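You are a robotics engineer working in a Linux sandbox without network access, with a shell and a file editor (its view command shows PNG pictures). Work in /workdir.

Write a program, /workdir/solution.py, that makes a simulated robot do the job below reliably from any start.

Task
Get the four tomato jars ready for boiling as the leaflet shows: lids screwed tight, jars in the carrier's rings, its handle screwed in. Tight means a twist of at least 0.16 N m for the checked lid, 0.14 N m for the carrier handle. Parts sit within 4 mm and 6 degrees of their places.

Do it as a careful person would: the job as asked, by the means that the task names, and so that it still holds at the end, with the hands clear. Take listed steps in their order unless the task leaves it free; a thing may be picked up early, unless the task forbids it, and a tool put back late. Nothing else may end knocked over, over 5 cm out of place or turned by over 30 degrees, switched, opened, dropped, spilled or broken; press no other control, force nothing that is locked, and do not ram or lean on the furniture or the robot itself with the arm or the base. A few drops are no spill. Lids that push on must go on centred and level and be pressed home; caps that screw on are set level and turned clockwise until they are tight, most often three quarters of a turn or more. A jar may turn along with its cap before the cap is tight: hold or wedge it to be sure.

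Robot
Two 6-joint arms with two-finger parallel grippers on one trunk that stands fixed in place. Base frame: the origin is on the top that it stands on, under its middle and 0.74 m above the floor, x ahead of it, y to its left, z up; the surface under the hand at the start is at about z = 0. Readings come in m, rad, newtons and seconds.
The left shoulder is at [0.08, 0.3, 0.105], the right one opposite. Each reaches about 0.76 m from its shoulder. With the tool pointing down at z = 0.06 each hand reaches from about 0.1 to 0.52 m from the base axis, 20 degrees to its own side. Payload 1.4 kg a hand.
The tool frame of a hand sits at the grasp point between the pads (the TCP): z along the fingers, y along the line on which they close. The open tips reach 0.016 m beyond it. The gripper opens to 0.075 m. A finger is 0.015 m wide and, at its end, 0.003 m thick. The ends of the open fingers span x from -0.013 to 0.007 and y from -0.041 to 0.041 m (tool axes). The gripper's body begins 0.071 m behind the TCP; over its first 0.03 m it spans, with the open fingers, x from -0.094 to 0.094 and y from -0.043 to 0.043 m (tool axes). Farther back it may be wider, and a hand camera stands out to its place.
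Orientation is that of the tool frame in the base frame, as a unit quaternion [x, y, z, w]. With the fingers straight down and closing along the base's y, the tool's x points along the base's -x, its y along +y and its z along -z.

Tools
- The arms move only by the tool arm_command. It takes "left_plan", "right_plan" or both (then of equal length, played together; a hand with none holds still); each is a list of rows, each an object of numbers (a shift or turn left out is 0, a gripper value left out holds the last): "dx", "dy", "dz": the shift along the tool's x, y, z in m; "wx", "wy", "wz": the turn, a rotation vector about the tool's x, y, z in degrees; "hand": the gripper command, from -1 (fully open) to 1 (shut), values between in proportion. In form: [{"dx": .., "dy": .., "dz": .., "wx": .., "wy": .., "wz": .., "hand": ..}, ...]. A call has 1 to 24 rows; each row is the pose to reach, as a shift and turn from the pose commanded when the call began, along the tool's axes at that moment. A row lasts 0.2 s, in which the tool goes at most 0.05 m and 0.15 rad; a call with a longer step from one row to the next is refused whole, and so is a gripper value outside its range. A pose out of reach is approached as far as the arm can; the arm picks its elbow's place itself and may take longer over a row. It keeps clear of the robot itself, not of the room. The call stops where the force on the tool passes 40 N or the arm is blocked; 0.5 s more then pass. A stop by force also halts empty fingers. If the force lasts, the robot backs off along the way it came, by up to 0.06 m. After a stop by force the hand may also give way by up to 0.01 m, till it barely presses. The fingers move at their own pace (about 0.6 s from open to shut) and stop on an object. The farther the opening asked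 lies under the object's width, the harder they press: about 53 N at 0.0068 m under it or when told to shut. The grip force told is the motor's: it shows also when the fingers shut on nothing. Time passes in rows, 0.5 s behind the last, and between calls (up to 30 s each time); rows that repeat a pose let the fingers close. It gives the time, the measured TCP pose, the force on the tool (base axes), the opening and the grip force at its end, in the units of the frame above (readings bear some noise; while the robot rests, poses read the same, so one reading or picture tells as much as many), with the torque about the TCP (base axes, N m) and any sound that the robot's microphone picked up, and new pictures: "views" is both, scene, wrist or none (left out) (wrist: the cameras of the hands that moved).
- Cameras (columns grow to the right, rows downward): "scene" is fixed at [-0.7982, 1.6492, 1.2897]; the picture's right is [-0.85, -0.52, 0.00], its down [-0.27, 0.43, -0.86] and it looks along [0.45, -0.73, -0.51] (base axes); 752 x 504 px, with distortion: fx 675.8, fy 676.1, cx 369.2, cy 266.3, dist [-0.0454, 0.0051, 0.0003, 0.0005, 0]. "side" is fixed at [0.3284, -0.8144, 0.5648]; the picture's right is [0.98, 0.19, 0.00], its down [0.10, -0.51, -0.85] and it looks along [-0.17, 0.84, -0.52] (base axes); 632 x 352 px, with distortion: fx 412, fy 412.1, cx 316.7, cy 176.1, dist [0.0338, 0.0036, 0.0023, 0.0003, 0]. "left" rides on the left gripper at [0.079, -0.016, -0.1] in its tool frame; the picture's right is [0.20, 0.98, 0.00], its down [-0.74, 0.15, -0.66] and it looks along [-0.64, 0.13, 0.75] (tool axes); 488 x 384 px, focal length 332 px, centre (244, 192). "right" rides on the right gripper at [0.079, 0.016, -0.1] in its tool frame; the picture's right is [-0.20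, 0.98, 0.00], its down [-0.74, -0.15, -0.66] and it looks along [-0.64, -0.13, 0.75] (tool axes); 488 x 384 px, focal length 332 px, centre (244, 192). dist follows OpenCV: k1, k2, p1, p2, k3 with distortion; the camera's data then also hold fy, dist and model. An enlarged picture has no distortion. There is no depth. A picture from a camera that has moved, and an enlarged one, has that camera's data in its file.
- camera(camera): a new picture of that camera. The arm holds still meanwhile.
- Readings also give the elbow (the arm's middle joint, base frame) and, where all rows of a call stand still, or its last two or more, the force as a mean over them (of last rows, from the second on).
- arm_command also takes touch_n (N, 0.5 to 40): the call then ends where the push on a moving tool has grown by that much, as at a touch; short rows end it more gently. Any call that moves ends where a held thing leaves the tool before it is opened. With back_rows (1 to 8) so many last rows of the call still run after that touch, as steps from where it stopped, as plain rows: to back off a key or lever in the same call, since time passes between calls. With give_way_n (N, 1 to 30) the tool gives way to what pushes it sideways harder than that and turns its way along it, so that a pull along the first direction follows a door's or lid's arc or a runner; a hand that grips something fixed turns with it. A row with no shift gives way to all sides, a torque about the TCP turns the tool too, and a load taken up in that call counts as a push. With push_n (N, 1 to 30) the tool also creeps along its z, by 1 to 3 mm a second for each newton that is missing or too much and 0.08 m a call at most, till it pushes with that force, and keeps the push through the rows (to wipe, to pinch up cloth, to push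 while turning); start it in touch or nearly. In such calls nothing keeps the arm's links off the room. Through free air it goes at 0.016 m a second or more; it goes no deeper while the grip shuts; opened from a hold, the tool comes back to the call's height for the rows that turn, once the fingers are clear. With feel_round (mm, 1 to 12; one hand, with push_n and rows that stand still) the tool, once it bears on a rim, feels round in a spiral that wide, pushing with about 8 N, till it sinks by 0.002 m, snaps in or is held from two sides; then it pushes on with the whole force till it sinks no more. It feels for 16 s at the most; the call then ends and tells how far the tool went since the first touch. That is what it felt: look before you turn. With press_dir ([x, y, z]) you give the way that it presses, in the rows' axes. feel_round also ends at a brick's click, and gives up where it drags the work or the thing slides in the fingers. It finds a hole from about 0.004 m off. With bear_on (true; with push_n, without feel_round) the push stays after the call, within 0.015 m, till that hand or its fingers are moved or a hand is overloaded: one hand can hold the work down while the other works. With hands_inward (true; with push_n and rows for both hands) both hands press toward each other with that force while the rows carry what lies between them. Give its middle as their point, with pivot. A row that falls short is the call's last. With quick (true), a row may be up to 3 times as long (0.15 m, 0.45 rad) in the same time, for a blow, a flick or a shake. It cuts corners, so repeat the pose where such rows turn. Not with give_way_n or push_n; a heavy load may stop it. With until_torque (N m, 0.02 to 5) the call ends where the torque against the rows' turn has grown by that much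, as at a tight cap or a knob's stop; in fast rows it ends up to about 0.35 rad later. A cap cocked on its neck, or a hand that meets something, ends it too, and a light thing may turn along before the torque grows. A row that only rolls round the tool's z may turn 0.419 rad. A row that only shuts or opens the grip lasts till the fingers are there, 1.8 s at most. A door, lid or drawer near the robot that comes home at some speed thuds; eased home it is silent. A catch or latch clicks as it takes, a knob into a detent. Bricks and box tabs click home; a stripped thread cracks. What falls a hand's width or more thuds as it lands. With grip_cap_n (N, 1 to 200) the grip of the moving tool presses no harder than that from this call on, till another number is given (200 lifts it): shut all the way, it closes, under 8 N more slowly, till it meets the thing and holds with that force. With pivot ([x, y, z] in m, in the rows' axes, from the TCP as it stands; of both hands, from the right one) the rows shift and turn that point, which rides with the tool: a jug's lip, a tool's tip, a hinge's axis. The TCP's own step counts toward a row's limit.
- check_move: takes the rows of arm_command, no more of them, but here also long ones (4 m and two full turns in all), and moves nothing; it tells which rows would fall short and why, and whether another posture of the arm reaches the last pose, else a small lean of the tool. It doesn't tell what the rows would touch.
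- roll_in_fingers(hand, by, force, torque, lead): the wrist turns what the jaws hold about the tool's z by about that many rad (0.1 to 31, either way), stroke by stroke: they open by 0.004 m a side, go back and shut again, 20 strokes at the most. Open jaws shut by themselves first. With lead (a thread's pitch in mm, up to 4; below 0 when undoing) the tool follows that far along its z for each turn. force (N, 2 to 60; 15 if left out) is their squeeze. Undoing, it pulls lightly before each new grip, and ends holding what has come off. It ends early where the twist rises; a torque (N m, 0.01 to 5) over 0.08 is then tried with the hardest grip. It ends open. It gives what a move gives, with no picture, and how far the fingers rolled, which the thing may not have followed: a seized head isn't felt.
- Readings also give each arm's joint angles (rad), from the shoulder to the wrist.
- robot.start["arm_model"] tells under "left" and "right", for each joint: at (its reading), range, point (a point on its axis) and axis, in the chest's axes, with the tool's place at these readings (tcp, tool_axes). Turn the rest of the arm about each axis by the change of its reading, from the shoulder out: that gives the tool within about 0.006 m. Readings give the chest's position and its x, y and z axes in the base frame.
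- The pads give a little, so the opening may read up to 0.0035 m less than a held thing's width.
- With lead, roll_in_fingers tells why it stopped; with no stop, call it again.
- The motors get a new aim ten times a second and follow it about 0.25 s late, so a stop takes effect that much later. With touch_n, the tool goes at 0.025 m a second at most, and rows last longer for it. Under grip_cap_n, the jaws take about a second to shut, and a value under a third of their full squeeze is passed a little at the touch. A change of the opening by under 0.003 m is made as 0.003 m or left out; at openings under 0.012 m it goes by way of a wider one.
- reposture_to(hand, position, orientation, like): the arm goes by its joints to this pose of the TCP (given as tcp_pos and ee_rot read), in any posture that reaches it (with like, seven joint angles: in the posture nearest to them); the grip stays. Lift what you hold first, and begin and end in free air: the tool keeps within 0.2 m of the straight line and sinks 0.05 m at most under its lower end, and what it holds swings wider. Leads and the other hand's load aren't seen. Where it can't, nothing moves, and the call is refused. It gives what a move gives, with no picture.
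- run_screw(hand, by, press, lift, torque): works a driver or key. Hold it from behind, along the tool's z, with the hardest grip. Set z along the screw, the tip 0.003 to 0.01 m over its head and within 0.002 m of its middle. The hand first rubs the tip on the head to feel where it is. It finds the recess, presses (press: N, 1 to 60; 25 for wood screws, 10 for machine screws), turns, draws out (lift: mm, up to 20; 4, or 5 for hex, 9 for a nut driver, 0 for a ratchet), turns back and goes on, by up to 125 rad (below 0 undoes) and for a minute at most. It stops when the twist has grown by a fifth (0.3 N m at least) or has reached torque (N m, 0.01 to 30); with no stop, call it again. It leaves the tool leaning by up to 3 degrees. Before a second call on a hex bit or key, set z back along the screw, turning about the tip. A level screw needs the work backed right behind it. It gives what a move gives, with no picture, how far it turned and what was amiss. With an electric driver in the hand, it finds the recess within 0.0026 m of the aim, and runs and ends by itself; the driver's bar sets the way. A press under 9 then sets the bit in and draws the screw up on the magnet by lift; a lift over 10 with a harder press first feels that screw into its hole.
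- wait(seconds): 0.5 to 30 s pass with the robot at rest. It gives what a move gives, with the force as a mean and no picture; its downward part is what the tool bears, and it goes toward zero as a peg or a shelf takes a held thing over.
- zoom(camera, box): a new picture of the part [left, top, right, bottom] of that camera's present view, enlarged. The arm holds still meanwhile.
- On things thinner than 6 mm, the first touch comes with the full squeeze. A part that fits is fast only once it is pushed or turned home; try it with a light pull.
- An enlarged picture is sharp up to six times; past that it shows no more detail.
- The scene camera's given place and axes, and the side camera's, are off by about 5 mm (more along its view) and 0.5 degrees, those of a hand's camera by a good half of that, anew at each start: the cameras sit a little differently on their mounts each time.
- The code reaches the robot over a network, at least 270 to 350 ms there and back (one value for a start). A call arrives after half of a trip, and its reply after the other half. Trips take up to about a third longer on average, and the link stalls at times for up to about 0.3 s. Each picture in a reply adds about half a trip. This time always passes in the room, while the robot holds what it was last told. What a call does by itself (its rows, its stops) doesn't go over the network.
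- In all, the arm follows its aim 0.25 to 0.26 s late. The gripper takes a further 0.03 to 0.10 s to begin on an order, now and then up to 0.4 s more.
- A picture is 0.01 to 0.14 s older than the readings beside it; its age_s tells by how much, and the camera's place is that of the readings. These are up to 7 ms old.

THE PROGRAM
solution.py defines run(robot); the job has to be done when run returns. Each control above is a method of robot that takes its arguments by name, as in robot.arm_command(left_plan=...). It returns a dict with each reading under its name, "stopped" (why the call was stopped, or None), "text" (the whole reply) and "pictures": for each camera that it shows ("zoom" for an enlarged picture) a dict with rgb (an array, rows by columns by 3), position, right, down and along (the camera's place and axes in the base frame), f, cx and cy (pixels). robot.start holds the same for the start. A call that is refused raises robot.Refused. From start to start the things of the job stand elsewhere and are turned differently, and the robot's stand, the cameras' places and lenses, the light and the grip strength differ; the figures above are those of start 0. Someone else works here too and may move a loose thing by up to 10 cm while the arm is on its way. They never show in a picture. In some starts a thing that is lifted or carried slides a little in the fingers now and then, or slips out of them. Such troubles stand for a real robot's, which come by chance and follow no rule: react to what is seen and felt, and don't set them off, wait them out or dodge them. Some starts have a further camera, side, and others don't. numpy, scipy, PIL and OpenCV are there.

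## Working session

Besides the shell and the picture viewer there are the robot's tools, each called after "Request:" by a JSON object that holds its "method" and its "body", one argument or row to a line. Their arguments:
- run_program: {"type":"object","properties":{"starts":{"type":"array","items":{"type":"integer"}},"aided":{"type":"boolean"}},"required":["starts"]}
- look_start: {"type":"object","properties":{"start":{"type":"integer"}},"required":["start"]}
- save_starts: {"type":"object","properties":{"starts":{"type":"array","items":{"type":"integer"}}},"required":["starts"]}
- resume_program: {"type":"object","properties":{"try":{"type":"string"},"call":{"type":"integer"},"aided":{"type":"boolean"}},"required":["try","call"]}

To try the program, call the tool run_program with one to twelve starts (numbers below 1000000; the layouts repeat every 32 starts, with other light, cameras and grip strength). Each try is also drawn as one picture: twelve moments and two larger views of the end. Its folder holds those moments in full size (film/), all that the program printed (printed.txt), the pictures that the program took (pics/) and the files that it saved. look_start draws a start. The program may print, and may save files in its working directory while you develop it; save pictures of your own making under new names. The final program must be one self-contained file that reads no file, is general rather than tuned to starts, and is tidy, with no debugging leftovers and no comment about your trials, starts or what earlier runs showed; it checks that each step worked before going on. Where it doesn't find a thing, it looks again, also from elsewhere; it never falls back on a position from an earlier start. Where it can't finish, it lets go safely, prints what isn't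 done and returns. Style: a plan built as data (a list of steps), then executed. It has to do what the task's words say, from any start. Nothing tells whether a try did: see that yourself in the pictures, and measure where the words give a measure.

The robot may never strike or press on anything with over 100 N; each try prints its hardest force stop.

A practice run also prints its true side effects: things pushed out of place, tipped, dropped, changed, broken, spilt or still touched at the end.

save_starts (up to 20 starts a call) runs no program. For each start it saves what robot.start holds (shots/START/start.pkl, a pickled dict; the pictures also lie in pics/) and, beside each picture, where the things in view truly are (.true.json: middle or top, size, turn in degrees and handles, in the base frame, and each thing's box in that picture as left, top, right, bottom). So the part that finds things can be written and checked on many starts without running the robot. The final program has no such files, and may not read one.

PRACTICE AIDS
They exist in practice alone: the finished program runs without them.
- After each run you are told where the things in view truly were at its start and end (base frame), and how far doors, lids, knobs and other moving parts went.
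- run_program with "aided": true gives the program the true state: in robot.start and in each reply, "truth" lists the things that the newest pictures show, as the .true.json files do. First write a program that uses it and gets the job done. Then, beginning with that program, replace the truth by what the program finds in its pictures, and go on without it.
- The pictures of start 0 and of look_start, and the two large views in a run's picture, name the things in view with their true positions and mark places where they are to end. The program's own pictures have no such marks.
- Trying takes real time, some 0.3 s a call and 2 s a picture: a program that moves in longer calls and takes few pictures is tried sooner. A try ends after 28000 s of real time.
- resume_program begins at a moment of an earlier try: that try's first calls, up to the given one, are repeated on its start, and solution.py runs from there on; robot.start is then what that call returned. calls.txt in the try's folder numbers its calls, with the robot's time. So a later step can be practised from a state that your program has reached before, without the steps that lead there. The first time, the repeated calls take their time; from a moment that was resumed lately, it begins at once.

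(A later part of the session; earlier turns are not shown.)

```bash
cd /workdir && ls -la . src dev && cat src/a_geom.py src/b_space.py
```

```text
.:
total 52
drwxr-xr-x  9 agent agent 4096 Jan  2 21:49 .
drwxr-xr-x 22 root  root  4096 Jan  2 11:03 ..
drwxr-xr-x  3 agent agent 4096 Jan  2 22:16 dev
-rw-r--r--  1 agent agent  818 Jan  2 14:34 mont.py
drwxr-xr-x  2 agent agent 4096 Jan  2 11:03 pics
drwxr-xr-x 25 agent agent 4096 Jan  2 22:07 runs
drwxr-xr-x 34 agent agent 4096 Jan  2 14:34 shots
-rw-r--r--  1 agent agent   81 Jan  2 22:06 solution.py
drwxr-xr-x  3 agent agent 4096 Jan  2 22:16 src
drwxr-xr-x  3 agent agent 4096 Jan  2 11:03 start0
-rw-r--r--  1 agent agent  679 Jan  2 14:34 tools_dump.py
-rw-r--r--  1 agent agent  702 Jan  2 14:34 tools_dump2.py
drwxr-xr-x  2 agent agent 4096 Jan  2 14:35 v

dev:
total 64696
drwxr-xr-x 3 agent agent     4096 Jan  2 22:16 .
drwxr-xr-x 9 agent agent     4096 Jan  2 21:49 ..
-rw-r--r-- 1 agent agent   312257 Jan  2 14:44 004_start22.pkl
-rw-r--r-- 1 agent agent   310465 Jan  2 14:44 004_start24.pkl
-rw-r--r-- 1 agent agent 13519509 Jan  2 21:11 007_start2.sight
-rw-r--r-- 1 agent agent 12956254 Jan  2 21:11 007_start29.sight
-rw-r--r-- 1 agent agent 14082860 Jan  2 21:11 007_start3.sight
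-rw-r--r-- 1 agent agent 13519545 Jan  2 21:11 007_start7.sight
drwxr-xr-x 2 agent agent     4096 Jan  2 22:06 __pycache__
-rw-r--r-- 1 agent agent     2539 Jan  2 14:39 arm0.py
-rw-r--r-- 1 agent agent     1366 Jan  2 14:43 cam0.py
-rw-r--r-- 1 agent agent     3036 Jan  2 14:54 collect.py
-rw-r--r-- 1 agent agent     3610 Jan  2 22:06 collect2.py
-rw-r--r-- 1 agent agent     1053 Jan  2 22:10 data.py
-rw-r--r-- 1 agent agent     1963 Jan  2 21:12 e1.py
-rw-r--r-- 1 agent agent     3037 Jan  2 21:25 e2.py
-rw-r--r-- 1 agent agent     1932 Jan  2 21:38 e3.py
-rw-r--r-- 1 agent agent     1818 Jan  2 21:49 e4.py
-rw-r--r-- 1 agent agent     4931 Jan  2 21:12 exp.py
-rw-r--r-- 1 agent agent     2732 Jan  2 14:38 kin.py
-rw-r--r-- 1 agent agent      821 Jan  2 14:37 kin0.py
-rw-r--r-- 1 agent agent     1096 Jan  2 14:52 rec.py
-rw-r--r-- 1 agent agent  1130636 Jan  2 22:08 state_0.pkl
-rw-r--r-- 1 agent agent  1143332 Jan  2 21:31 state_15.pkl
-rw-r--r-- 1 agent agent  1130386 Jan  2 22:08 state_16.pkl
-rw-r--r-- 1 agent agent  1130386 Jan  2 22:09 state_20.pkl
-rw-r--r-- 1 agent agent  1133609 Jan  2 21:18 state_22.pkl
-rw-r--r-- 1 agent agent  1130232 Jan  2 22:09 state_24.pkl
-rw-r--r-- 1 agent agent  1130878 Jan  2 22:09 state_27.pkl
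-rw-r--r-- 1 agent agent  1130386 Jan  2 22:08 state_29.pkl
-rw-r--r-- 1 agent agent  1130386 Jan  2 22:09 state_6.pkl
-rw-r--r-- 1 agent agent  1130386 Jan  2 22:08 state_8.pkl
-rw-r--r-- 1 agent agent     1007 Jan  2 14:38 t1.py
-rw-r--r-- 1 agent agent      629 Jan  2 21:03 t10.py
-rw-r--r-- 1 agent agent     1325 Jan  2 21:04 t11.py
-rw-r--r-- 1 agent agent     2282 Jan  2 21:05 t12.py
-rw-r--r-- 1 agent agent      391 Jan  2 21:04 t13.py
-rw-r--r-- 1 agent agent     1218 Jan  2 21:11 t14.py
-rw-r--r-- 1 agent agent      993 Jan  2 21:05 t15.py
-rw-r--r-- 1 agent agent     2242 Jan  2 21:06 t16.py
-rw-r--r-- 1 agent agent      657 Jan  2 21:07 t17.py
-rw-r--r-- 1 agent agent      496 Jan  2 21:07 t18.py
-rw-r--r-- 1 agent agent     2859 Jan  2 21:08 t19.py
-rw-r--r-- 1 agent agent     1040 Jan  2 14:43 t2.py
-rw-r--r-- 1 agent agent     1924 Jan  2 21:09 t20.py
-rw-r--r-- 1 agent agent     1945 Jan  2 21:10 t21.py
-rw-r--r-- 1 agent agent      396 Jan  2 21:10 t22.py
-rw-r--r-- 1 agent agent      456 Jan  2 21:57 t23.py
-rw-r--r-- 1 agent agent     1319 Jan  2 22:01 t24.py
-rw-r--r-- 1 agent agent     2495 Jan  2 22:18 t25.py
-rw-r--r-- 1 agent agent      367 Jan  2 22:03 t26.py
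-rw-r--r-- 1 agent agent      870 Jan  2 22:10 t27.py
-rw-r--r-- 1 agent agent     2174 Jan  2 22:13 t28.py
-rw-r--r-- 1 agent agent     1238 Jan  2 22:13 t29.py
-rw-r--r-- 1 agent agent     2537 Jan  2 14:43 t3.py
-rw-r--r-- 1 agent agent     1208 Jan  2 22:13 t30.py
-rw-r--r-- 1 agent agent     1416 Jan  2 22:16 t31.py
-rw-r--r-- 1 agent agent     1848 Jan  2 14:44 t4.py
-rw-r--r-- 1 agent agent     2001 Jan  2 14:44 t5.py
-rw-r--r-- 1 agent agent     1366 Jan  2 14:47 t6.py
-rw-r--r-- 1 agent agent     2387 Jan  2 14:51 t7.py
-rw-r--r-- 1 agent agent     1404 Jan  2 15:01 t8.py
-rw-r--r-- 1 agent agent     2005 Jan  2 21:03 t9.py
-rw-r--r-- 1 agent agent      338 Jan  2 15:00 vv.py

src:
total 68
drwxr-xr-x 3 agent agent 4096 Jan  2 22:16 .
drwxr-xr-x 9 agent agent 4096 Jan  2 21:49 ..
drwxr-xr-x 2 agent agent 4096 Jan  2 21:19 __pycache__
-rw-r--r-- 1 agent agent 6742 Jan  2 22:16 a_geom.py
-rw-r--r-- 1 agent agent 7064 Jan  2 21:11 b_space.py
-rw-r--r-- 1 agent agent 9487 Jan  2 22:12 c_arm.py
-rw-r--r-- 1 agent agent 6789 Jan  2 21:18 d_calib.py
-rw-r--r-- 1 agent agent 8171 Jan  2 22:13 e_see.py
-rw-r--r-- 1 agent agent 9125 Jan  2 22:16 f_find.py
import itertools

import cv2
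import numpy as np
from scipy import ndimage
from scipy.optimize import least_squares
from scipy.spatial import cKDTree
from scipy.spatial.transform import Rotation

# ---------------------------------------------------------------------------
# The parts (m)
# ---------------------------------------------------------------------------

JAR_R, JAR_H = 0.028, 0.082
LID_R, LID_H = 0.027, 0.012
HANDLE_L, KNOB_R, KNOB_L, SOCKET_R, SOCKET_L, ROD_R = 0.138, 0.016, 0.028, 0.013, 0.018, 0.005
PLATE_R, PLATE_H, RING_R, RING_TOP = 0.092, 0.009, 0.033, 0.031
BOARD_H, BOARD_HALF = 0.010, np.array([0.13, 0.10])
RINGS = 0.0403 * np.array([[1, 1, 0], [-1, 1, 0], [-1, -1, 0], [1, -1, 0]])
HOLES = np.array([ring + [r * np.cos(a), r * np.sin(a), PLATE_H] for ring in RINGS
                  for r, a in [(0, 0)] + [(0.017, k * np.pi / 3) for k in range(6)]])

# ---------------------------------------------------------------------------
# Poses: 4 x 4 matrices, singly or in stacks
# ---------------------------------------------------------------------------

X, Y, Z = np.eye(3)
inv = np.linalg.inv
rad = np.radians
CIRCLE = np.array([[np.cos(a), np.sin(a), 0] for a in np.arange(48) * np.pi / 24])


def norm(v):
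    return np.linalg.norm(v, axis=-1)


def unit(v):
    return v / np.maximum(norm(v), 1e-12)[..., None]


def angle(a, b):
    return np.arccos(np.clip((unit(a) * unit(b)).sum(-1), -1, 1))


def rot(axis, a):
    """Rotation matrices about the coordinate axis 0, 1 or 2."""
    a = np.asarray(a, float)
    i, j = (axis + 1) % 3, (axis + 2) % 3
    R = np.zeros(a.shape + (3, 3))
    R[..., axis, axis] = 1
    R[..., i, i] = R[..., j, j] = np.cos(a)
    R[..., j, i] = np.sin(a)
    R[..., i, j] = -R[..., j, i]
    return R


def pose(p=(0, 0, 0), R=np.eye(3)):
    p, R = np.asarray(p, float), np.asarray(R, float)
    T = np.zeros(np.broadcast_shapes(p.shape[:-1], R.shape[:-2]) + (4, 4))
    T[..., :3, :3], T[..., :3, 3], T[..., 3, 3] = R, p, 1
    return T


def turn(axis, a):
    return pose(R=rot(axis, a))


def twist(x):
    """The pose with shift x[:3] and rotation vector x[3:]."""
    return pose(x[..., :3], Rotation.from_rotvec(x[..., 3:]).as_matrix())


def untwist(T):
    return np.concatenate([T[..., :3, 3], Rotation.from_matrix(T[..., :3, :3]).as_rotvec()], -1)


def apply(T, points):
    return points @ np.swapaxes(T[..., :3, :3], -1, -2) + (T[..., None, :3, 3] if T.ndim > 2 else T[:3, 3])


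def frame(p, axis):
    """A pose at p with its z along the axis and its y level."""
    z = unit(np.asarray(axis, float))
    y = unit(np.cross(Z, z)) if abs(z[2]) < 0.999999 else Y
    return pose(p, np.column_stack([np.cross(y, z), y, z]))


def between(A, B, step, step_turn=0.1):
    """Poses on the straight way from A (left out) to B."""
    d = untwist(inv(A) @ B)
    n = int(max(1, np.ceil(norm(d[:3]) / step - 1e-6), np.ceil(norm(d[3:]) / step_turn - 1e-6)))
    return A @ twist(np.arange(1, n + 1)[:, None] / n * d)


def grid(*axes):
    """All combinations of the given values, one array for each axis."""
    return [a.ravel() for a in np.meshgrid(*axes, indexing="ij")]


# ---------------------------------------------------------------------------
# Arm kinematics
# ---------------------------------------------------------------------------

SIDE = {"left": 1.0, "right": -1.0}
OTHER = {"left": "right", "right": "left"}
Q_MIN = np.array([-2.583, -1.536, 0.035, -1.536, 0.035, -2.059])
Q_MAX = np.array([3.019, 2.059, 3.054, 1.536, 3.107, 2.059])
UPPER_ARM, FOREARM, WRIST = 0.264, np.array([-0.06, 0, 0.245]), 0.074
WRIST_TO_TCP = np.array([0.044, 0, 0.1662])
OPENING, TIP = 0.075, 0.016


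def foot(hand):
    return np.array([0.06, SIDE[hand] * 0.3, 0.105])


def links(hand, q):
    """Places of shoulder, elbow, both wrist joints and TCP, and the six links' axes."""
    s, q = SIDE[hand], np.asarray(q, float)
    R = [rot(2, -s * q[..., 0])]
    for axis, a in [(1, q[..., 1]), (1, q[..., 2]), (1, q[..., 3]),
                    (0, s * (np.pi / 2 - q[..., 4])), (2, -s * q[..., 5])]:
        R.append(R[-1] @ rot(axis, a))
    P = [foot(hand) + R[0] @ (0.02 * X)]
    for k, arm in [(1, UPPER_ARM * Z), (2, FOREARM), (3, WRIST * Z), (5, WRIST_TO_TCP)]:
        P.append(P[-1] + R[k] @ arm)
    return P, R


def forward(hand, q):
    P, R = links(hand, q)
    return pose(P[-1], R[-1])


def inverse(hand, T):
    """Joint angles for tool poses, and how far each stays from a limit (below 0: out of reach)."""
    s, R = SIDE[hand], T[..., :3, :3]
    w = T[..., :3, 3] - R @ WRIST_TO_TCP - foot(hand)
    swing, out = np.arctan2(w[..., 1], w[..., 0]), norm(w[..., :2])
    R = rot(2, -swing) @ R
    pitch = np.arctan2(R[..., 0, 2], R[..., 2, 2])
    yaw = -np.arcsin(np.clip(R[..., 1, 2], -1, 1))
    R = rot(0, -yaw) @ rot(1, -pitch) @ R
    roll = np.arctan2(R[..., 1, 0], R[..., 0, 0])
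    r, h = out - 0.02 - WRIST * np.sin(pitch), w[..., 2] - WRIST * np.cos(pitch)
    a, b = UPPER_ARM, norm(FOREARM)
    bend = np.arccos(np.clip((r * r + h * h - a * a - b * b) / (2 * a * b), -1, 1))
    shoulder = np.arctan2(r, h) - np.arctan2(b * np.sin(bend), a + b * np.cos(bend))
    elbow = bend - np.arctan2(FOREARM[0], FOREARM[2])
    wrist = (pitch - shoulder - elbow + np.pi) % (2 * np.pi) - np.pi
    q = np.stack([-s * swing, shoulder, elbow, wrist, np.pi / 2 - s * yaw, -s * roll], -1)
    slack = np.minimum(q - Q_MIN, Q_MAX - q).min(-1)
    return q, np.minimum.reduce([slack, bend - 0.25, 4 * (out - 0.06), 1.3 - np.abs(yaw)])


def jacobian(hand, q):
    """How the tool shifts and turns with each joint, and the TCP."""
    P, R = links(hand, q)
    s = SIDE[hand]
    axes = np.stack([-s * R[0][..., 2], R[1][..., 1], R[2][..., 1], R[3][..., 1], -s * R[4][..., 0], -s * R[5][..., 2]], -2)
    levers = P[4][..., None, :] - np.stack([P[0] - 0.02 * R[0][..., 0], P[0], P[1], P[2], P[3], P[3]], -2)
    return np.swapaxes(np.concatenate([np.cross(axes, levers), axes], -1), -1, -2), P[4]


def gravity_torque(hand, q, load=0.0):
    """Rough torques (N m) that the arm's weight and a load (kg) put on the joints."""
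    P, R = links(hand, q)
    s = SIDE[hand]
    masses = [(1, 1.0, (P[0] + P[1]) / 2), (2, 0.9, (P[1] + P[2]) / 2), (3, 0.45, (P[2] + P[3]) / 2),
              (5, 0.7, P[3] + R[5] @ [0.005, 0, 0.07]), (5, load, P[4])]
    joints = [(1, P[0], R[1][..., 1]), (2, P[1], R[2][..., 1]), (3, P[2], R[3][..., 1]),
              (4, P[3], -s * R[4][..., 0]), (5, P[3], -s * R[5][..., 2])]
    torque = np.zeros(np.shape(q))
    for j, at, axis in joints:
        moment = sum(m * (c - at) for k, m, c in masses if k >= j)
        torque[..., j] = 9.81 * (moment[..., 0] * axis[..., 1] - moment[..., 1] * axis[..., 0])
    return torque
from a_geom import *  # DEV
# ---------------------------------------------------------------------------
# Free space: the robot as spheres, the things round it as distance functions
# ---------------------------------------------------------------------------

FINGER = np.array([(x, z, r) for z, r, xs in [
    (0.014, 0.002, (0.005, -0.003, -0.011)),
    (0.002, 0.003, (0.004, -0.009, -0.022)),
    (-0.012, 0.0045, (0.003, -0.016, -0.035)),
    (-0.028, 0.0065, (0.001, -0.015, -0.032, -0.050)),
    (-0.045, 0.009, (-0.001, -0.022, -0.045, -0.066)),
    (-0.060, 0.012, (-0.003, -0.024, -0.045, -0.066, -0.085))] for x in xs])
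PALM = np.array([(x, y, -0.081, 0.017) for x in (-0.08, -0.056, -0.032, -0.008) for y in (-0.032, 0, 0.032)]
                + [(-0.044, 0, z, 0.032) for z in (-0.11, -0.14, -0.17)]
                + [(-0.083, 0, -0.1, 0.019), (0.087, -0.017, -0.109, 0.019), (0.06, -0.013, -0.114, 0.008),
                   (0.035, -0.01, -0.117, 0.008), (0.01, -0.007, -0.12, 0.008)])
NOTHING = np.zeros((0, 4))


def hand_spheres(hand, width):
    """Rows of x, y, z and radius in the tool frame; the fingers come first."""
    x, z, r = FINGER.T
    fingers = [np.column_stack([x, s * (width / 2 + r), z, r]) for s in (1, -1)]
    return np.vstack(fingers + [PALM * [1, SIDE[hand], 1, 1]])


def arm_spheres(hand, q):
    """Centres and radii for wrist, forearm and upper arm."""
    P, R = links(hand, q)
    parts = [(P[3] + R[3] @ [-0.055, 0, 0], 0.044), (P[2] + R[3] @ [0, 0.015, 0], 0.042),
             (P[2] + R[3] @ [0, -0.015, 0], 0.042), (P[1] + R[2] @ [-0.03, 0, 0.02], 0.05)]
    parts += [(P[1] + R[2] @ [-0.06, 0, z], 0.036) for z in (0.06, 0.11, 0.16, 0.2)]
    parts += [(P[0] + R[1] @ (z * Z), 0.04) for z in (0.06, 0.11, 0.16, 0.21)] + [(P[1], 0.05)]
    return np.stack([c for c, _ in parts], -2), np.array([r for _, r in parts])


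def cylinder(T, radius, low, high):
    """Distance to a cylinder along the z of T, from low to high."""
    def distance(points):
        p = (points - T[:3, 3]) @ T[:3, :3]
        a = np.hypot(p[..., 0], p[..., 1]) - radius
        b = np.abs(p[..., 2] - (low + high) / 2) - (high - low) / 2
        return np.hypot(np.maximum(a, 0), np.maximum(b, 0)) + np.minimum(np.maximum(a, b), 0)
    return distance


def box(T, low, high):
    low, high = np.array(low), np.array(high)

    def distance(points):
        d = np.abs((points - T[:3, 3]) @ T[:3, :3] - (low + high) / 2) - (high - low) / 2
        return norm(np.maximum(d, 0)) + np.minimum(d.max(-1), 0)
    return distance


def balls(centres, radii):
    trees = [(cKDTree(centres[np.ceil(radii / 0.017) == k]), radii[np.ceil(radii / 0.017) == k].max())
             for k in np.unique(np.ceil(radii / 0.017))]
    return lambda points: np.minimum.reduce(
        [np.minimum(tree.query(points, distance_upper_bound=0.13)[0] - r, 0.09) for tree, r in trees])


def level(height):
    return lambda points: points[..., 2] - height


def with_margin(shape, margin):
    return lambda points: shape(points) - margin


MAST = [cylinder(pose(), 0.052, 0, 0.09), cylinder(frame(0.06 * Z, [-0.28, 0, 1]), 0.04, 0, 1.0)]


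class Space:
    """Where one arm may be, with a given opening and load, among given shapes."""

    def __init__(self, arm, shapes, width=OPENING, load=NOTHING):
        self.arm, self.hand, self.shapes = arm, arm.hand, shapes
        self.tool = np.vstack([hand_spheres(arm.hand, width), load])

    def tool_clearance(self, T):
        centres = apply(T, self.tool[:, :3])
        return np.minimum.reduce([(shape(centres) - self.tool[:, 3]).min(-1) for shape in self.shapes])

    def clearance(self, q):
        """The least distance to the shapes and to the arm's own foot and upper arm."""
        q = np.atleast_2d(q)
        if len(q) > 1500:
            return np.concatenate([self.clearance(part) for part in np.array_split(q, len(q) // 1000 + 1)])
        P, R = links(self.hand, q)
        arm, arm_radii = arm_spheres(self.hand, q)
        centres = np.concatenate([apply(pose(P[4], R[5]), self.tool[:, :3]), arm], 1)
        radii = np.r_[self.tool[:, 3], arm_radii + 0.004]
        least = np.minimum.reduce([(shape(centres) - radii).min(-1) for shape in self.shapes])
        n = len(self.tool) + 3
        p = (centres[:, :n] - P[0][:, None]) @ R[0]
        base = cylinder(pose([-0.02, 0, -0.105]), 0.037, 0, 0.07)(p)
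        shoulder = cylinder(turn(0, np.pi / 2), 0.036, -0.042, 0.042)(p)
        upper = cylinder(pose(), 0.034, 0, UPPER_ARM)((centres[:, :n] - P[0][:, None]) @ R[1])
        return np.minimum(least, (np.minimum.reduce([base, shoulder, upper]) - radii[:n]).min(-1) - 0.003)

    def rate(self, T, slack=0.03):
        """Joint angles and clearance for a stack of tool poses; -1 where out of reach."""
        q, spare = self.arm.reach(T)
        clear = np.full(len(T), -1.0)
        if (spare > slack).any():
            clear[spare > slack] = self.clearance(q[spare > slack])
        return q, clear

    def route(self, start, goal, margin=0.02, upright=None):
        """Corners of a way in joint space that keeps the margin, less only close to its ends.

        With upright (a direction in the tool frame) ways that tip it least are preferred."""
        ends = np.array([start, goal])
        tight = np.minimum(self.clearance(ends) - 0.003, margin)
        reach = np.array([0.4, 0.4, 0.35, 0.25, 0.2, 0.1])

        def free(a, b):
            n = int(np.abs(b - a) @ reach / 0.015) + 2
            q = a + (b - a) * np.linspace(0, 1, n)[:, None]
            need = np.minimum(margin, (tight + 0.1 * np.abs(q[:, None] - ends) @ reach).min(1))
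            again, spare = self.arm.reach(forward(self.hand, q))
            usable = (np.abs(again - q).max(1) < 1e-3) & (spare > min(spare[0], spare[-1], 0.02) - 0.01)
            return usable.all() and (self.clearance(q[::4]) >= need[::4]).all() and (self.clearance(q) >= need).all()

        def cost(way):
            way = np.array(way)
            length = (np.abs(np.diff(way, axis=0)) @ reach).sum()
            if upright is None:
                return length
            return length + 0.3 * angle(forward(self.hand, way)[:, :3, :3] @ upright, Z).max()

        if free(start, goal):
            return [start, goal]
        rng = np.random.default_rng(0)

        def raised(q, by):
            return np.clip(q + by * np.array([0, -1, 0.2, 0.3, 0, 0]), Q_MIN + 0.05, Q_MAX - 0.04)
        for spread in (0.15, 0.3, 0.5, 0.8):
            ways = []
            for k in range(60):
                shares = [rng.uniform(0.2, 0.8)] if k % 2 else [rng.uniform(0, 0.2), rng.uniform(0.8, 1)]
                vias = [raised(start + (goal - start) * u + rng.normal(0, spread * 0.6, 6), rng.uniform(0, 1.5 * spread))
                        for u in shares]
                ways.append([start] + vias + [goal])
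            for way in sorted(ways, key=cost):
                if self.clearance(np.array(way[1:-1])).min() > tight.min() and all(map(free, way, way[1:])):
                    return way
        return None
```

```bash
cd /workdir && cat src/c_arm.py src/d_calib.py
```

```text
from b_space import *  # DEV
# ---------------------------------------------------------------------------
# An arm with its camera. Poses are true ones; the arm's errors are taken out here.
# ---------------------------------------------------------------------------

# Joint offsets (6), joint give for each N m (6), camera mount (6), shift and turn of the work space (6).
ERROR_MEAN = np.r_[np.zeros(6), rad([0, 0.06, 0.13, 0.45, 1.0, 0.8]), np.zeros(12)]
ERROR_SPREAD = np.r_[rad([0.5, 0.5, 0.5, 4, 2, 2.5]), rad([1e-3, 0.04, 0.07, 0.2, 0.3, 0.3]),
                     0.003, 0.003, 0.003, rad([0.3, 0.3, 0.3]), 0.02, 0.007, 0.004, rad([0.4, 1.0, 0.4])]
HOME = np.array([0, 0.433, 1.27, 1.44, 1.566, 0])


class Trouble(Exception):
    """A step did not work out."""


def camera_pose(picture):
    axes = np.column_stack([picture["right"], picture["down"], picture["along"]])
    return pose(picture["position"], Rotation.from_matrix(axes).as_matrix())


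class View:
    """A picture from a hand's camera."""

    def __init__(self, arm, picture):
        self.arm, self.load, self.width = arm, arm.load, arm.width
        self.rgb, self.f = picture["rgb"], picture["f"]
        self.free = None
        self.centre = np.array([picture["cx"], picture["cy"]]) - 0.5
        self.q = inverse(arm.hand, camera_pose(picture) @ inv(arm.given_mount))[0]
        self.refresh()

    def refresh(self):
        self.tool = self.arm.true_pose(self.q, self.load)
        self.T = self.tool @ self.arm.mount

    def project(self, points, T=None):
        T = self.T if T is None else T
        p = (points - T[:3, 3]) @ T[:3, :3]
        return p[..., :2] / np.maximum(p[..., 2:], 1e-3) * self.f + self.centre

    def rays(self, pixels):
        p = (np.asarray(pixels, float) - self.centre) / self.f
        return unit(np.concatenate([p, np.ones(p.shape[:-1] + (1,))], -1) @ self.T[:3, :3].T)

    def on_level(self, pixels, height):
        rays = self.rays(pixels)
        return self.T[:3, 3] + rays * (height - self.T[2, 3]) / np.minimum(rays[..., 2:], -1e-3)

    def open_area(self):
        """The pixels that the hand itself leaves free."""
        hidden = np.zeros(self.rgb.shape[:2], np.uint8)
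        n = len(FINGER)
        for part in np.split(hand_spheres(self.arm.hand, self.width)[:2 * n + 12], [n, 2 * n]):
            hull = np.vstack([part[:, :3] + (part[:, 3:] + 0.001) * d for d in np.r_[np.eye(3), -np.eye(3)]])
            hull = hull[apply(inv(self.arm.mount), hull)[:, 2] > 0.01]
            pixels = self.project(hull, self.arm.mount).astype(np.int32)
            cv2.fillConvexPoly(hidden, cv2.convexHull(pixels), 1)
        return hidden == 0

    def hide(self, spheres):
        """Mark what is left free by the hand and by these spheres (rows of x, y, z, radius)."""
        self.free = self.open_area().astype(np.uint8) * 255
        for *centre, radius in spheres:
            way = np.array(centre) - self.T[:3, 3]
            if angle(way, self.T[:3, 2]) + np.arcsin(min(radius / norm(way), 1)) < 1.45:
                rim = apply(frame(centre, way), radius * CIRCLE[::4] / np.sqrt(1 - (radius / norm(way)) ** 2))
                cv2.fillConvexPoly(self.free, self.project(rim).astype(np.int32), 0)


class Arm:
    def __init__(self, robot, hand):
        self.robot, self.hand = robot, hand
        self.errors = ERROR_MEAN.copy()
        self.load, self.white = 0.0, np.ones(3)
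        self.take_readings(robot.start)
        self.aim = self.read
        self.trim = np.zeros(6)
        self.given_mount = inv(self.read) @ camera_pose(robot.start["pictures"][hand])

    def take_readings(self, reply):
        def get(name):
            return np.array(reply[f"{self.hand}_{name}"])
        self.read = pose(get("tcp_pos"), Rotation.from_quat(get("ee_rot")).as_matrix())
        self.force, self.torque = get("force"), get("torque")
        self.width, self.grip_force = float(get("width")), float(get("grip_force"))

    def joint_error(self, q, load, errors):
        J, tcp = jacobian(self.hand, q)
        drift = np.concatenate([errors[18:21] + np.cross(errors[21:], tcp - [0.4, 0.3 * SIDE[self.hand], 0.13]),
                                np.broadcast_to(errors[21:], tcp.shape)], -1)
        Jt = np.swapaxes(J, -1, -2)
        dq = (Jt @ np.linalg.solve(J @ Jt + 1e-5 * np.eye(6), drift[..., None]))[..., 0]
        dq = dq * 0.15 / np.maximum(np.abs(dq).max(-1, keepdims=True), 0.15)
        return errors[:6] + errors[6:12] * gravity_torque(self.hand, q, load) + dq

    def true_pose(self, q, load, errors=None):
        return forward(self.hand, q + self.joint_error(q, load, self.errors if errors is None else errors))

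    @property
    def mount(self):
        return self.given_mount @ twist(self.errors[12:18])

    @property
    def T(self):
        return self.true_pose(inverse(self.hand, self.read)[0], self.load)

    @property
    def q(self):
        return inverse(self.hand, self.T)[0]

    def read_joints(self, q, rounds=5):
        """What the joints read when they truly are at q."""
        read = q
        for _ in range(rounds):
            read = q - self.joint_error(read, self.load, self.errors)
        return read

    def reach(self, T):
        """True joint angles for tool poses, and how far they and their readings stay from a limit."""
        q, slack = inverse(self.hand, T)
        near = slack > 0
        if near.any():
            read = self.read_joints(q[near], 2)
            slack[near] = np.minimum(slack[near], np.minimum(read - Q_MIN, Q_MAX - read).min(-1))
        return q, slack

    def send(self, aims, grip=None, **options):
        """Play rows to the given motor aims; returns why they were stopped, or None."""
        for first in range(0, len(aims), 24):
            part = aims[first:first + 24]
            steps = untwist(inv(self.aim) @ part) * np.r_[np.ones(3), np.full(3, np.degrees(1))]
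            rows = [dict(zip(("dx", "dy", "dz", "wx", "wy", "wz"), map(float, step))) for step in steps]
            if grip is not None:
                rows[0]["hand"] = float(grip)
            try:
                self.reply = self.robot.arm_command(**{self.hand + "_plan": rows}, **options)
            except self.robot.Refused as refusal:
                raise Trouble(f"a move was refused: {refusal}")
            self.take_readings(self.reply)
            self.aim = part[-1]
            if self.reply["stopped"] or "push_n" in options:
                self.aim, self.trim = self.read, np.zeros(6)
            if self.reply["stopped"]:
                return self.reply["stopped"]
        return None

    def play(self, poses, **options):
        """Go through true poses, one a row."""
        aims = forward(self.hand, np.clip(self.read_joints(inverse(self.hand, poses)[0]) + self.trim, Q_MIN, Q_MAX))
        return self.send(np.concatenate([between(self.aim, aims[0], 0.048, 0.145), aims[1:]]), **options)

    def glide(self, T, step=0.02, **options):
        return self.play(between(self.T, T, step), **options)

    def follow(self, way, step=0.04, grip=None):
        """Go along the corners of a way in joint space, starting and ending gently."""
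        q = np.vstack([np.linspace(a, b, 40) for a, b in zip(way, way[1:])])
        moves = untwist(inv(forward(self.hand, q[:-1])) @ forward(self.hand, q[1:]))
        rows = np.maximum.reduce([norm(moves[:, :3]) / step, norm(moves[:, 3:]) / 0.135,
                                  np.abs(np.diff(q, axis=0)).max(1) / 0.2])
        along = np.r_[0, np.cumsum(rows)]
        marks = np.r_[np.linspace(0.5, along[-1] - 0.4, int(np.ceil(along[-1])) + 1) if along[-1] > 1 else [], along[-1]]
        poses = forward(self.hand, np.column_stack([np.interp(marks, along, column) for column in q.T]))
        self.trim = np.zeros(6)
        stopped = self.play(poses, grip=grip)
        if stopped:
            raise Trouble(f"the {self.hand} arm was stopped on its way: {stopped}")
        self.aim = self.aim @ twist(0.4 * untwist(inv(self.aim) @ self.read))

    def settle(self, T, within=0.0008, tries=3):
        """Make up for sag and friction until the readings say that the tool is at T."""
        for _ in range(tries):
            off = untwist(inv(self.T) @ T)
            if norm(off[:3]) < within and norm(off[3:]) < 12 * within:
                return
            now = inverse(self.hand, self.read)[0]
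            self.trim = np.clip(inverse(self.hand, self.aim)[0] - now, -0.1, 0.1)
            if self.play(T[None]):
                raise Trouble(f"the {self.hand} arm met something")

    def set_grip(self, width, **options):
        self.send(self.aim[None], grip=1 - 2 * width / OPENING, **options)

    def look(self, at=None, radius=0.0):
        """A picture; enlarged round a point if one is given."""
        if at is not None:
            p = apply(inv(self.T @ self.mount), at)
            full = self.robot.start["pictures"][self.hand]
            size = np.array(full["rgb"].shape[1::-1])
            half = size / 2 * max(2 * radius * full["f"] / p[2] / size[1], 1 / 5)
            if p[2] > 0 and half[0] < 0.45 * size[0]:
                mid = np.clip(p[:2] / p[2] * full["f"] + [full["cx"], full["cy"]], half, size - half)
                corners = [int(v) for v in np.r_[mid - half, mid + half]]
                return View(self, self.robot.zoom(camera=self.hand, box=corners)["pictures"]["zoom"])
        return View(self, self.robot.camera(camera=self.hand)["pictures"][self.hand])
from c_arm import *  # DEV
# ---------------------------------------------------------------------------
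# The carrier's drain holes: they place the carrier and calibrate the arms
# ---------------------------------------------------------------------------


def sample(image, pixels, border=0):
    """The picture's values at a 2-d array of pixel positions."""
    pixels = np.clip(pixels, -9, 9999).astype(np.float32)
    return cv2.remap(image, pixels[..., 0], pixels[..., 1], cv2.INTER_LINEAR, borderValue=(border,) * 4)


def chart(centre, half, cell, height):
    """The points of a level square, as rows (y) of columns (x)."""
    x, y = np.meshgrid(np.arange(-half, half, cell) + centre[0], np.arange(-half, half, cell) + centre[1])
    return np.stack([x, y, np.full_like(x, height)], -1)


def peaks(score, size, least):
    """Rows and columns of the local maxima, the strongest first."""
    top = (score >= cv2.dilate(score, np.ones((size, size), np.uint8))) & (score > least)
    rows, columns = np.nonzero(top)
    order = np.argsort(-score[rows, columns])
    return rows[order], columns[order]


def dark_spots(view, centre, half):
    """Pixels of hole-sized dark spots on a grey ground."""
    cell = 0.0006
    points = chart(centre, half, cell, PLATE_H)
    pixels = view.project(points)
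    flat = sample(view.rgb.astype(np.float32), pixels)
    seen = cv2.erode(sample(view.open_area().astype(np.float32), pixels), np.ones((11, 11))) > 0.99
    light = np.log(flat.mean(-1) + 10)
    soft = cv2.GaussianBlur(light, (0, 0), 1.3)
    around = [np.roll(soft, (round(8.5 * np.sin(a)), round(8.5 * np.cos(a))), (0, 1)) for a in np.arange(12) * np.pi / 6]
    contrast = np.min(around, 0) - cv2.GaussianBlur(light, (0, 0), 2.2)
    ground = cv2.GaussianBlur(flat, (0, 0), 6)
    grey = (ground[..., 0] - ground[..., 2]) < 0.33 * ground[..., 0]
    spots = []
    for row, column in list(zip(*peaks(contrast * (seen & grey), 11, 0.1)))[:80]:
        near = np.s_[row - 8:row + 9, column - 8:column + 9]
        if soft[near].shape == (17, 17):
            depth = np.clip((soft[row, column] + contrast[row, column] - soft[near]) / contrast[row, column] - 0.25, 0, 0.5)
            depth *= norm(np.moveaxis(np.mgrid[-8:9, -8:9], 0, -1)) < 8.3
            if depth.sum() > 15:
                spots.append((points[near] * depth[..., None]).sum((0, 1)) / depth.sum())
    return view.project(np.reshape(spots, (-1, 3)))


class Sighting:
    """The camera's pose in the carrier's frame, as the holes in one picture give it."""

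    def __init__(self, view, camera, weight, holes):
        self.view, self.camera, self.weight, self.holes = view, camera, weight, holes

    def carrier(self, like=None):
        """The carrier's pose; of its two alike turns the one nearer to a given pose."""
        if like is not None and (self.view.T @ inv(self.camera))[:3, 0] @ like[:3, 0] < 0:
            self.camera = turn(2, np.pi) @ self.camera
        return self.view.T @ inv(self.camera)


def laid_flat(T, height=0.0):
    return pose([T[0, 3], T[1, 3], height], rot(2, np.arctan2(T[1, 0], T[0, 0])))


def sight_carrier(view, near, half=0.14, least=13):
    spots = dark_spots(view, near, half)
    if len(spots) < least:
        return None
    flat = view.on_level(spots, PLATE_H)
    flat_tree, pixel_tree = cKDTree(flat), cKDTree(spots)
    guesses = []
    for yaw in rad(np.arange(0, 180, 4)):
        model = HOLES @ rot(2, yaw).T
        middles = (flat[:, None] - model[::7]).reshape(-1, 3)
        votes = np.exp(-(flat_tree.query(middles[:, None] + model, distance_upper_bound=0.012)[0] / 0.005) ** 2).sum(1)
        guesses += [(votes[k], pose(middles[k], rot(2, yaw))) for k in np.argsort(-votes)[:3]]
    scale = view.f / norm(view.T[:3, 3] - flat.mean(0))
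    best = None
    for _, guess in sorted(guesses, key=lambda g: -g[0])[:10]:
        camera, shift = inv(guess) @ view.T, np.zeros(6)
        for tolerance in (0.007, 0.004, 0.002, 0.001):
            gap, match = pixel_tree.query(view.project(HOLES, camera @ twist(shift)))
            used = gap < max(tolerance * scale, 1.0)
            if used.sum() < 0.6 * least:
                break

            def misfit(x):
                pixels = view.project(HOLES[used], camera @ twist(x)) - spots[match[used]]
                return np.r_[pixels.ravel() / np.hypot(0.25, 0.00012 * scale), x / 0.1]
            fit = least_squares(misfit, shift, method="lm")
            shift = fit.x
        else:
            rings = len(set(np.nonzero(used)[0] // 7))
            score = used.sum() - 0.1 * fit.cost
            if used.sum() >= least and rings >= 3 and (best is None or score > best[0]):
                best = score, camera @ twist(shift), fit.jac, used
    if best is None:
        return None
    _, camera, jacobian, used = best
    doubt = inv(jacobian.T @ jacobian) + np.diag(np.r_[np.full(3, 0.0004), np.full(3, rad(0.1))] ** 2)
    sighting = Sighting(view, camera, np.linalg.cholesky(inv(doubt)).T, used)
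    return sighting if angle(sighting.carrier()[:3, 2], Z) < rad(12) else None


def calibrate(arms, sightings, carrier):
    """Fit the arms' errors and the carrier's pose to the sightings; those that don't agree are left out."""
    n = len(ERROR_MEAN)
    for sighting in sightings:
        sighting.carrier(carrier)
    sightings = sorted(sightings, key=lambda s: arms.index(s.view.arm))

    def misfit(x):
        C = carrier @ twist(np.r_[x[0], x[1], 0, 0, 0, x[2]])
        parts, priors = [], [x[3:]]
        for arm, z in zip(arms, x[3:].reshape(-1, n)):
            errors = ERROR_MEAN + ERROR_SPREAD * z
            group = [s for s in sightings if s.view.arm is arm]
            tools = arm.true_pose(np.array([HOME] + [s.view.q for s in group]), 0.0, errors)
            priors.append((tools[0] - forward(arm.hand, HOME))[:3, 3] / 0.002)
            if group:
                off = untwist(inv(C @ np.array([s.camera for s in group])) @ tools[1:] @ arm.given_mount @ twist(errors[12:18]))
                off = np.einsum("nij,nj->ni", np.array([s.weight for s in group]), off)
                parts.append((off / (1 + (norm(off)[:, None] / 6) ** 2) ** 0.25).ravel())
        return np.concatenate(parts + priors)
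    x = np.r_[np.zeros(3), *[(arm.errors - ERROR_MEAN) / ERROR_SPREAD for arm in arms]]
    while sightings:
        x = least_squares(misfit, x, method="lm", ftol=1e-4).x
        worst = norm(misfit(x)[:6 * len(sightings)].reshape(-1, 6))
        if worst.max() < 6:
            break
        del sightings[worst.argmax()]
    for arm, z in zip(arms, x[3:].reshape(-1, n)):
        arm.errors = ERROR_MEAN + ERROR_SPREAD * z
    for sighting in sightings:
        sighting.view.refresh()
    return carrier @ twist(np.r_[x[0], x[1], 0, 0, 0, x[2]]), sightings
```

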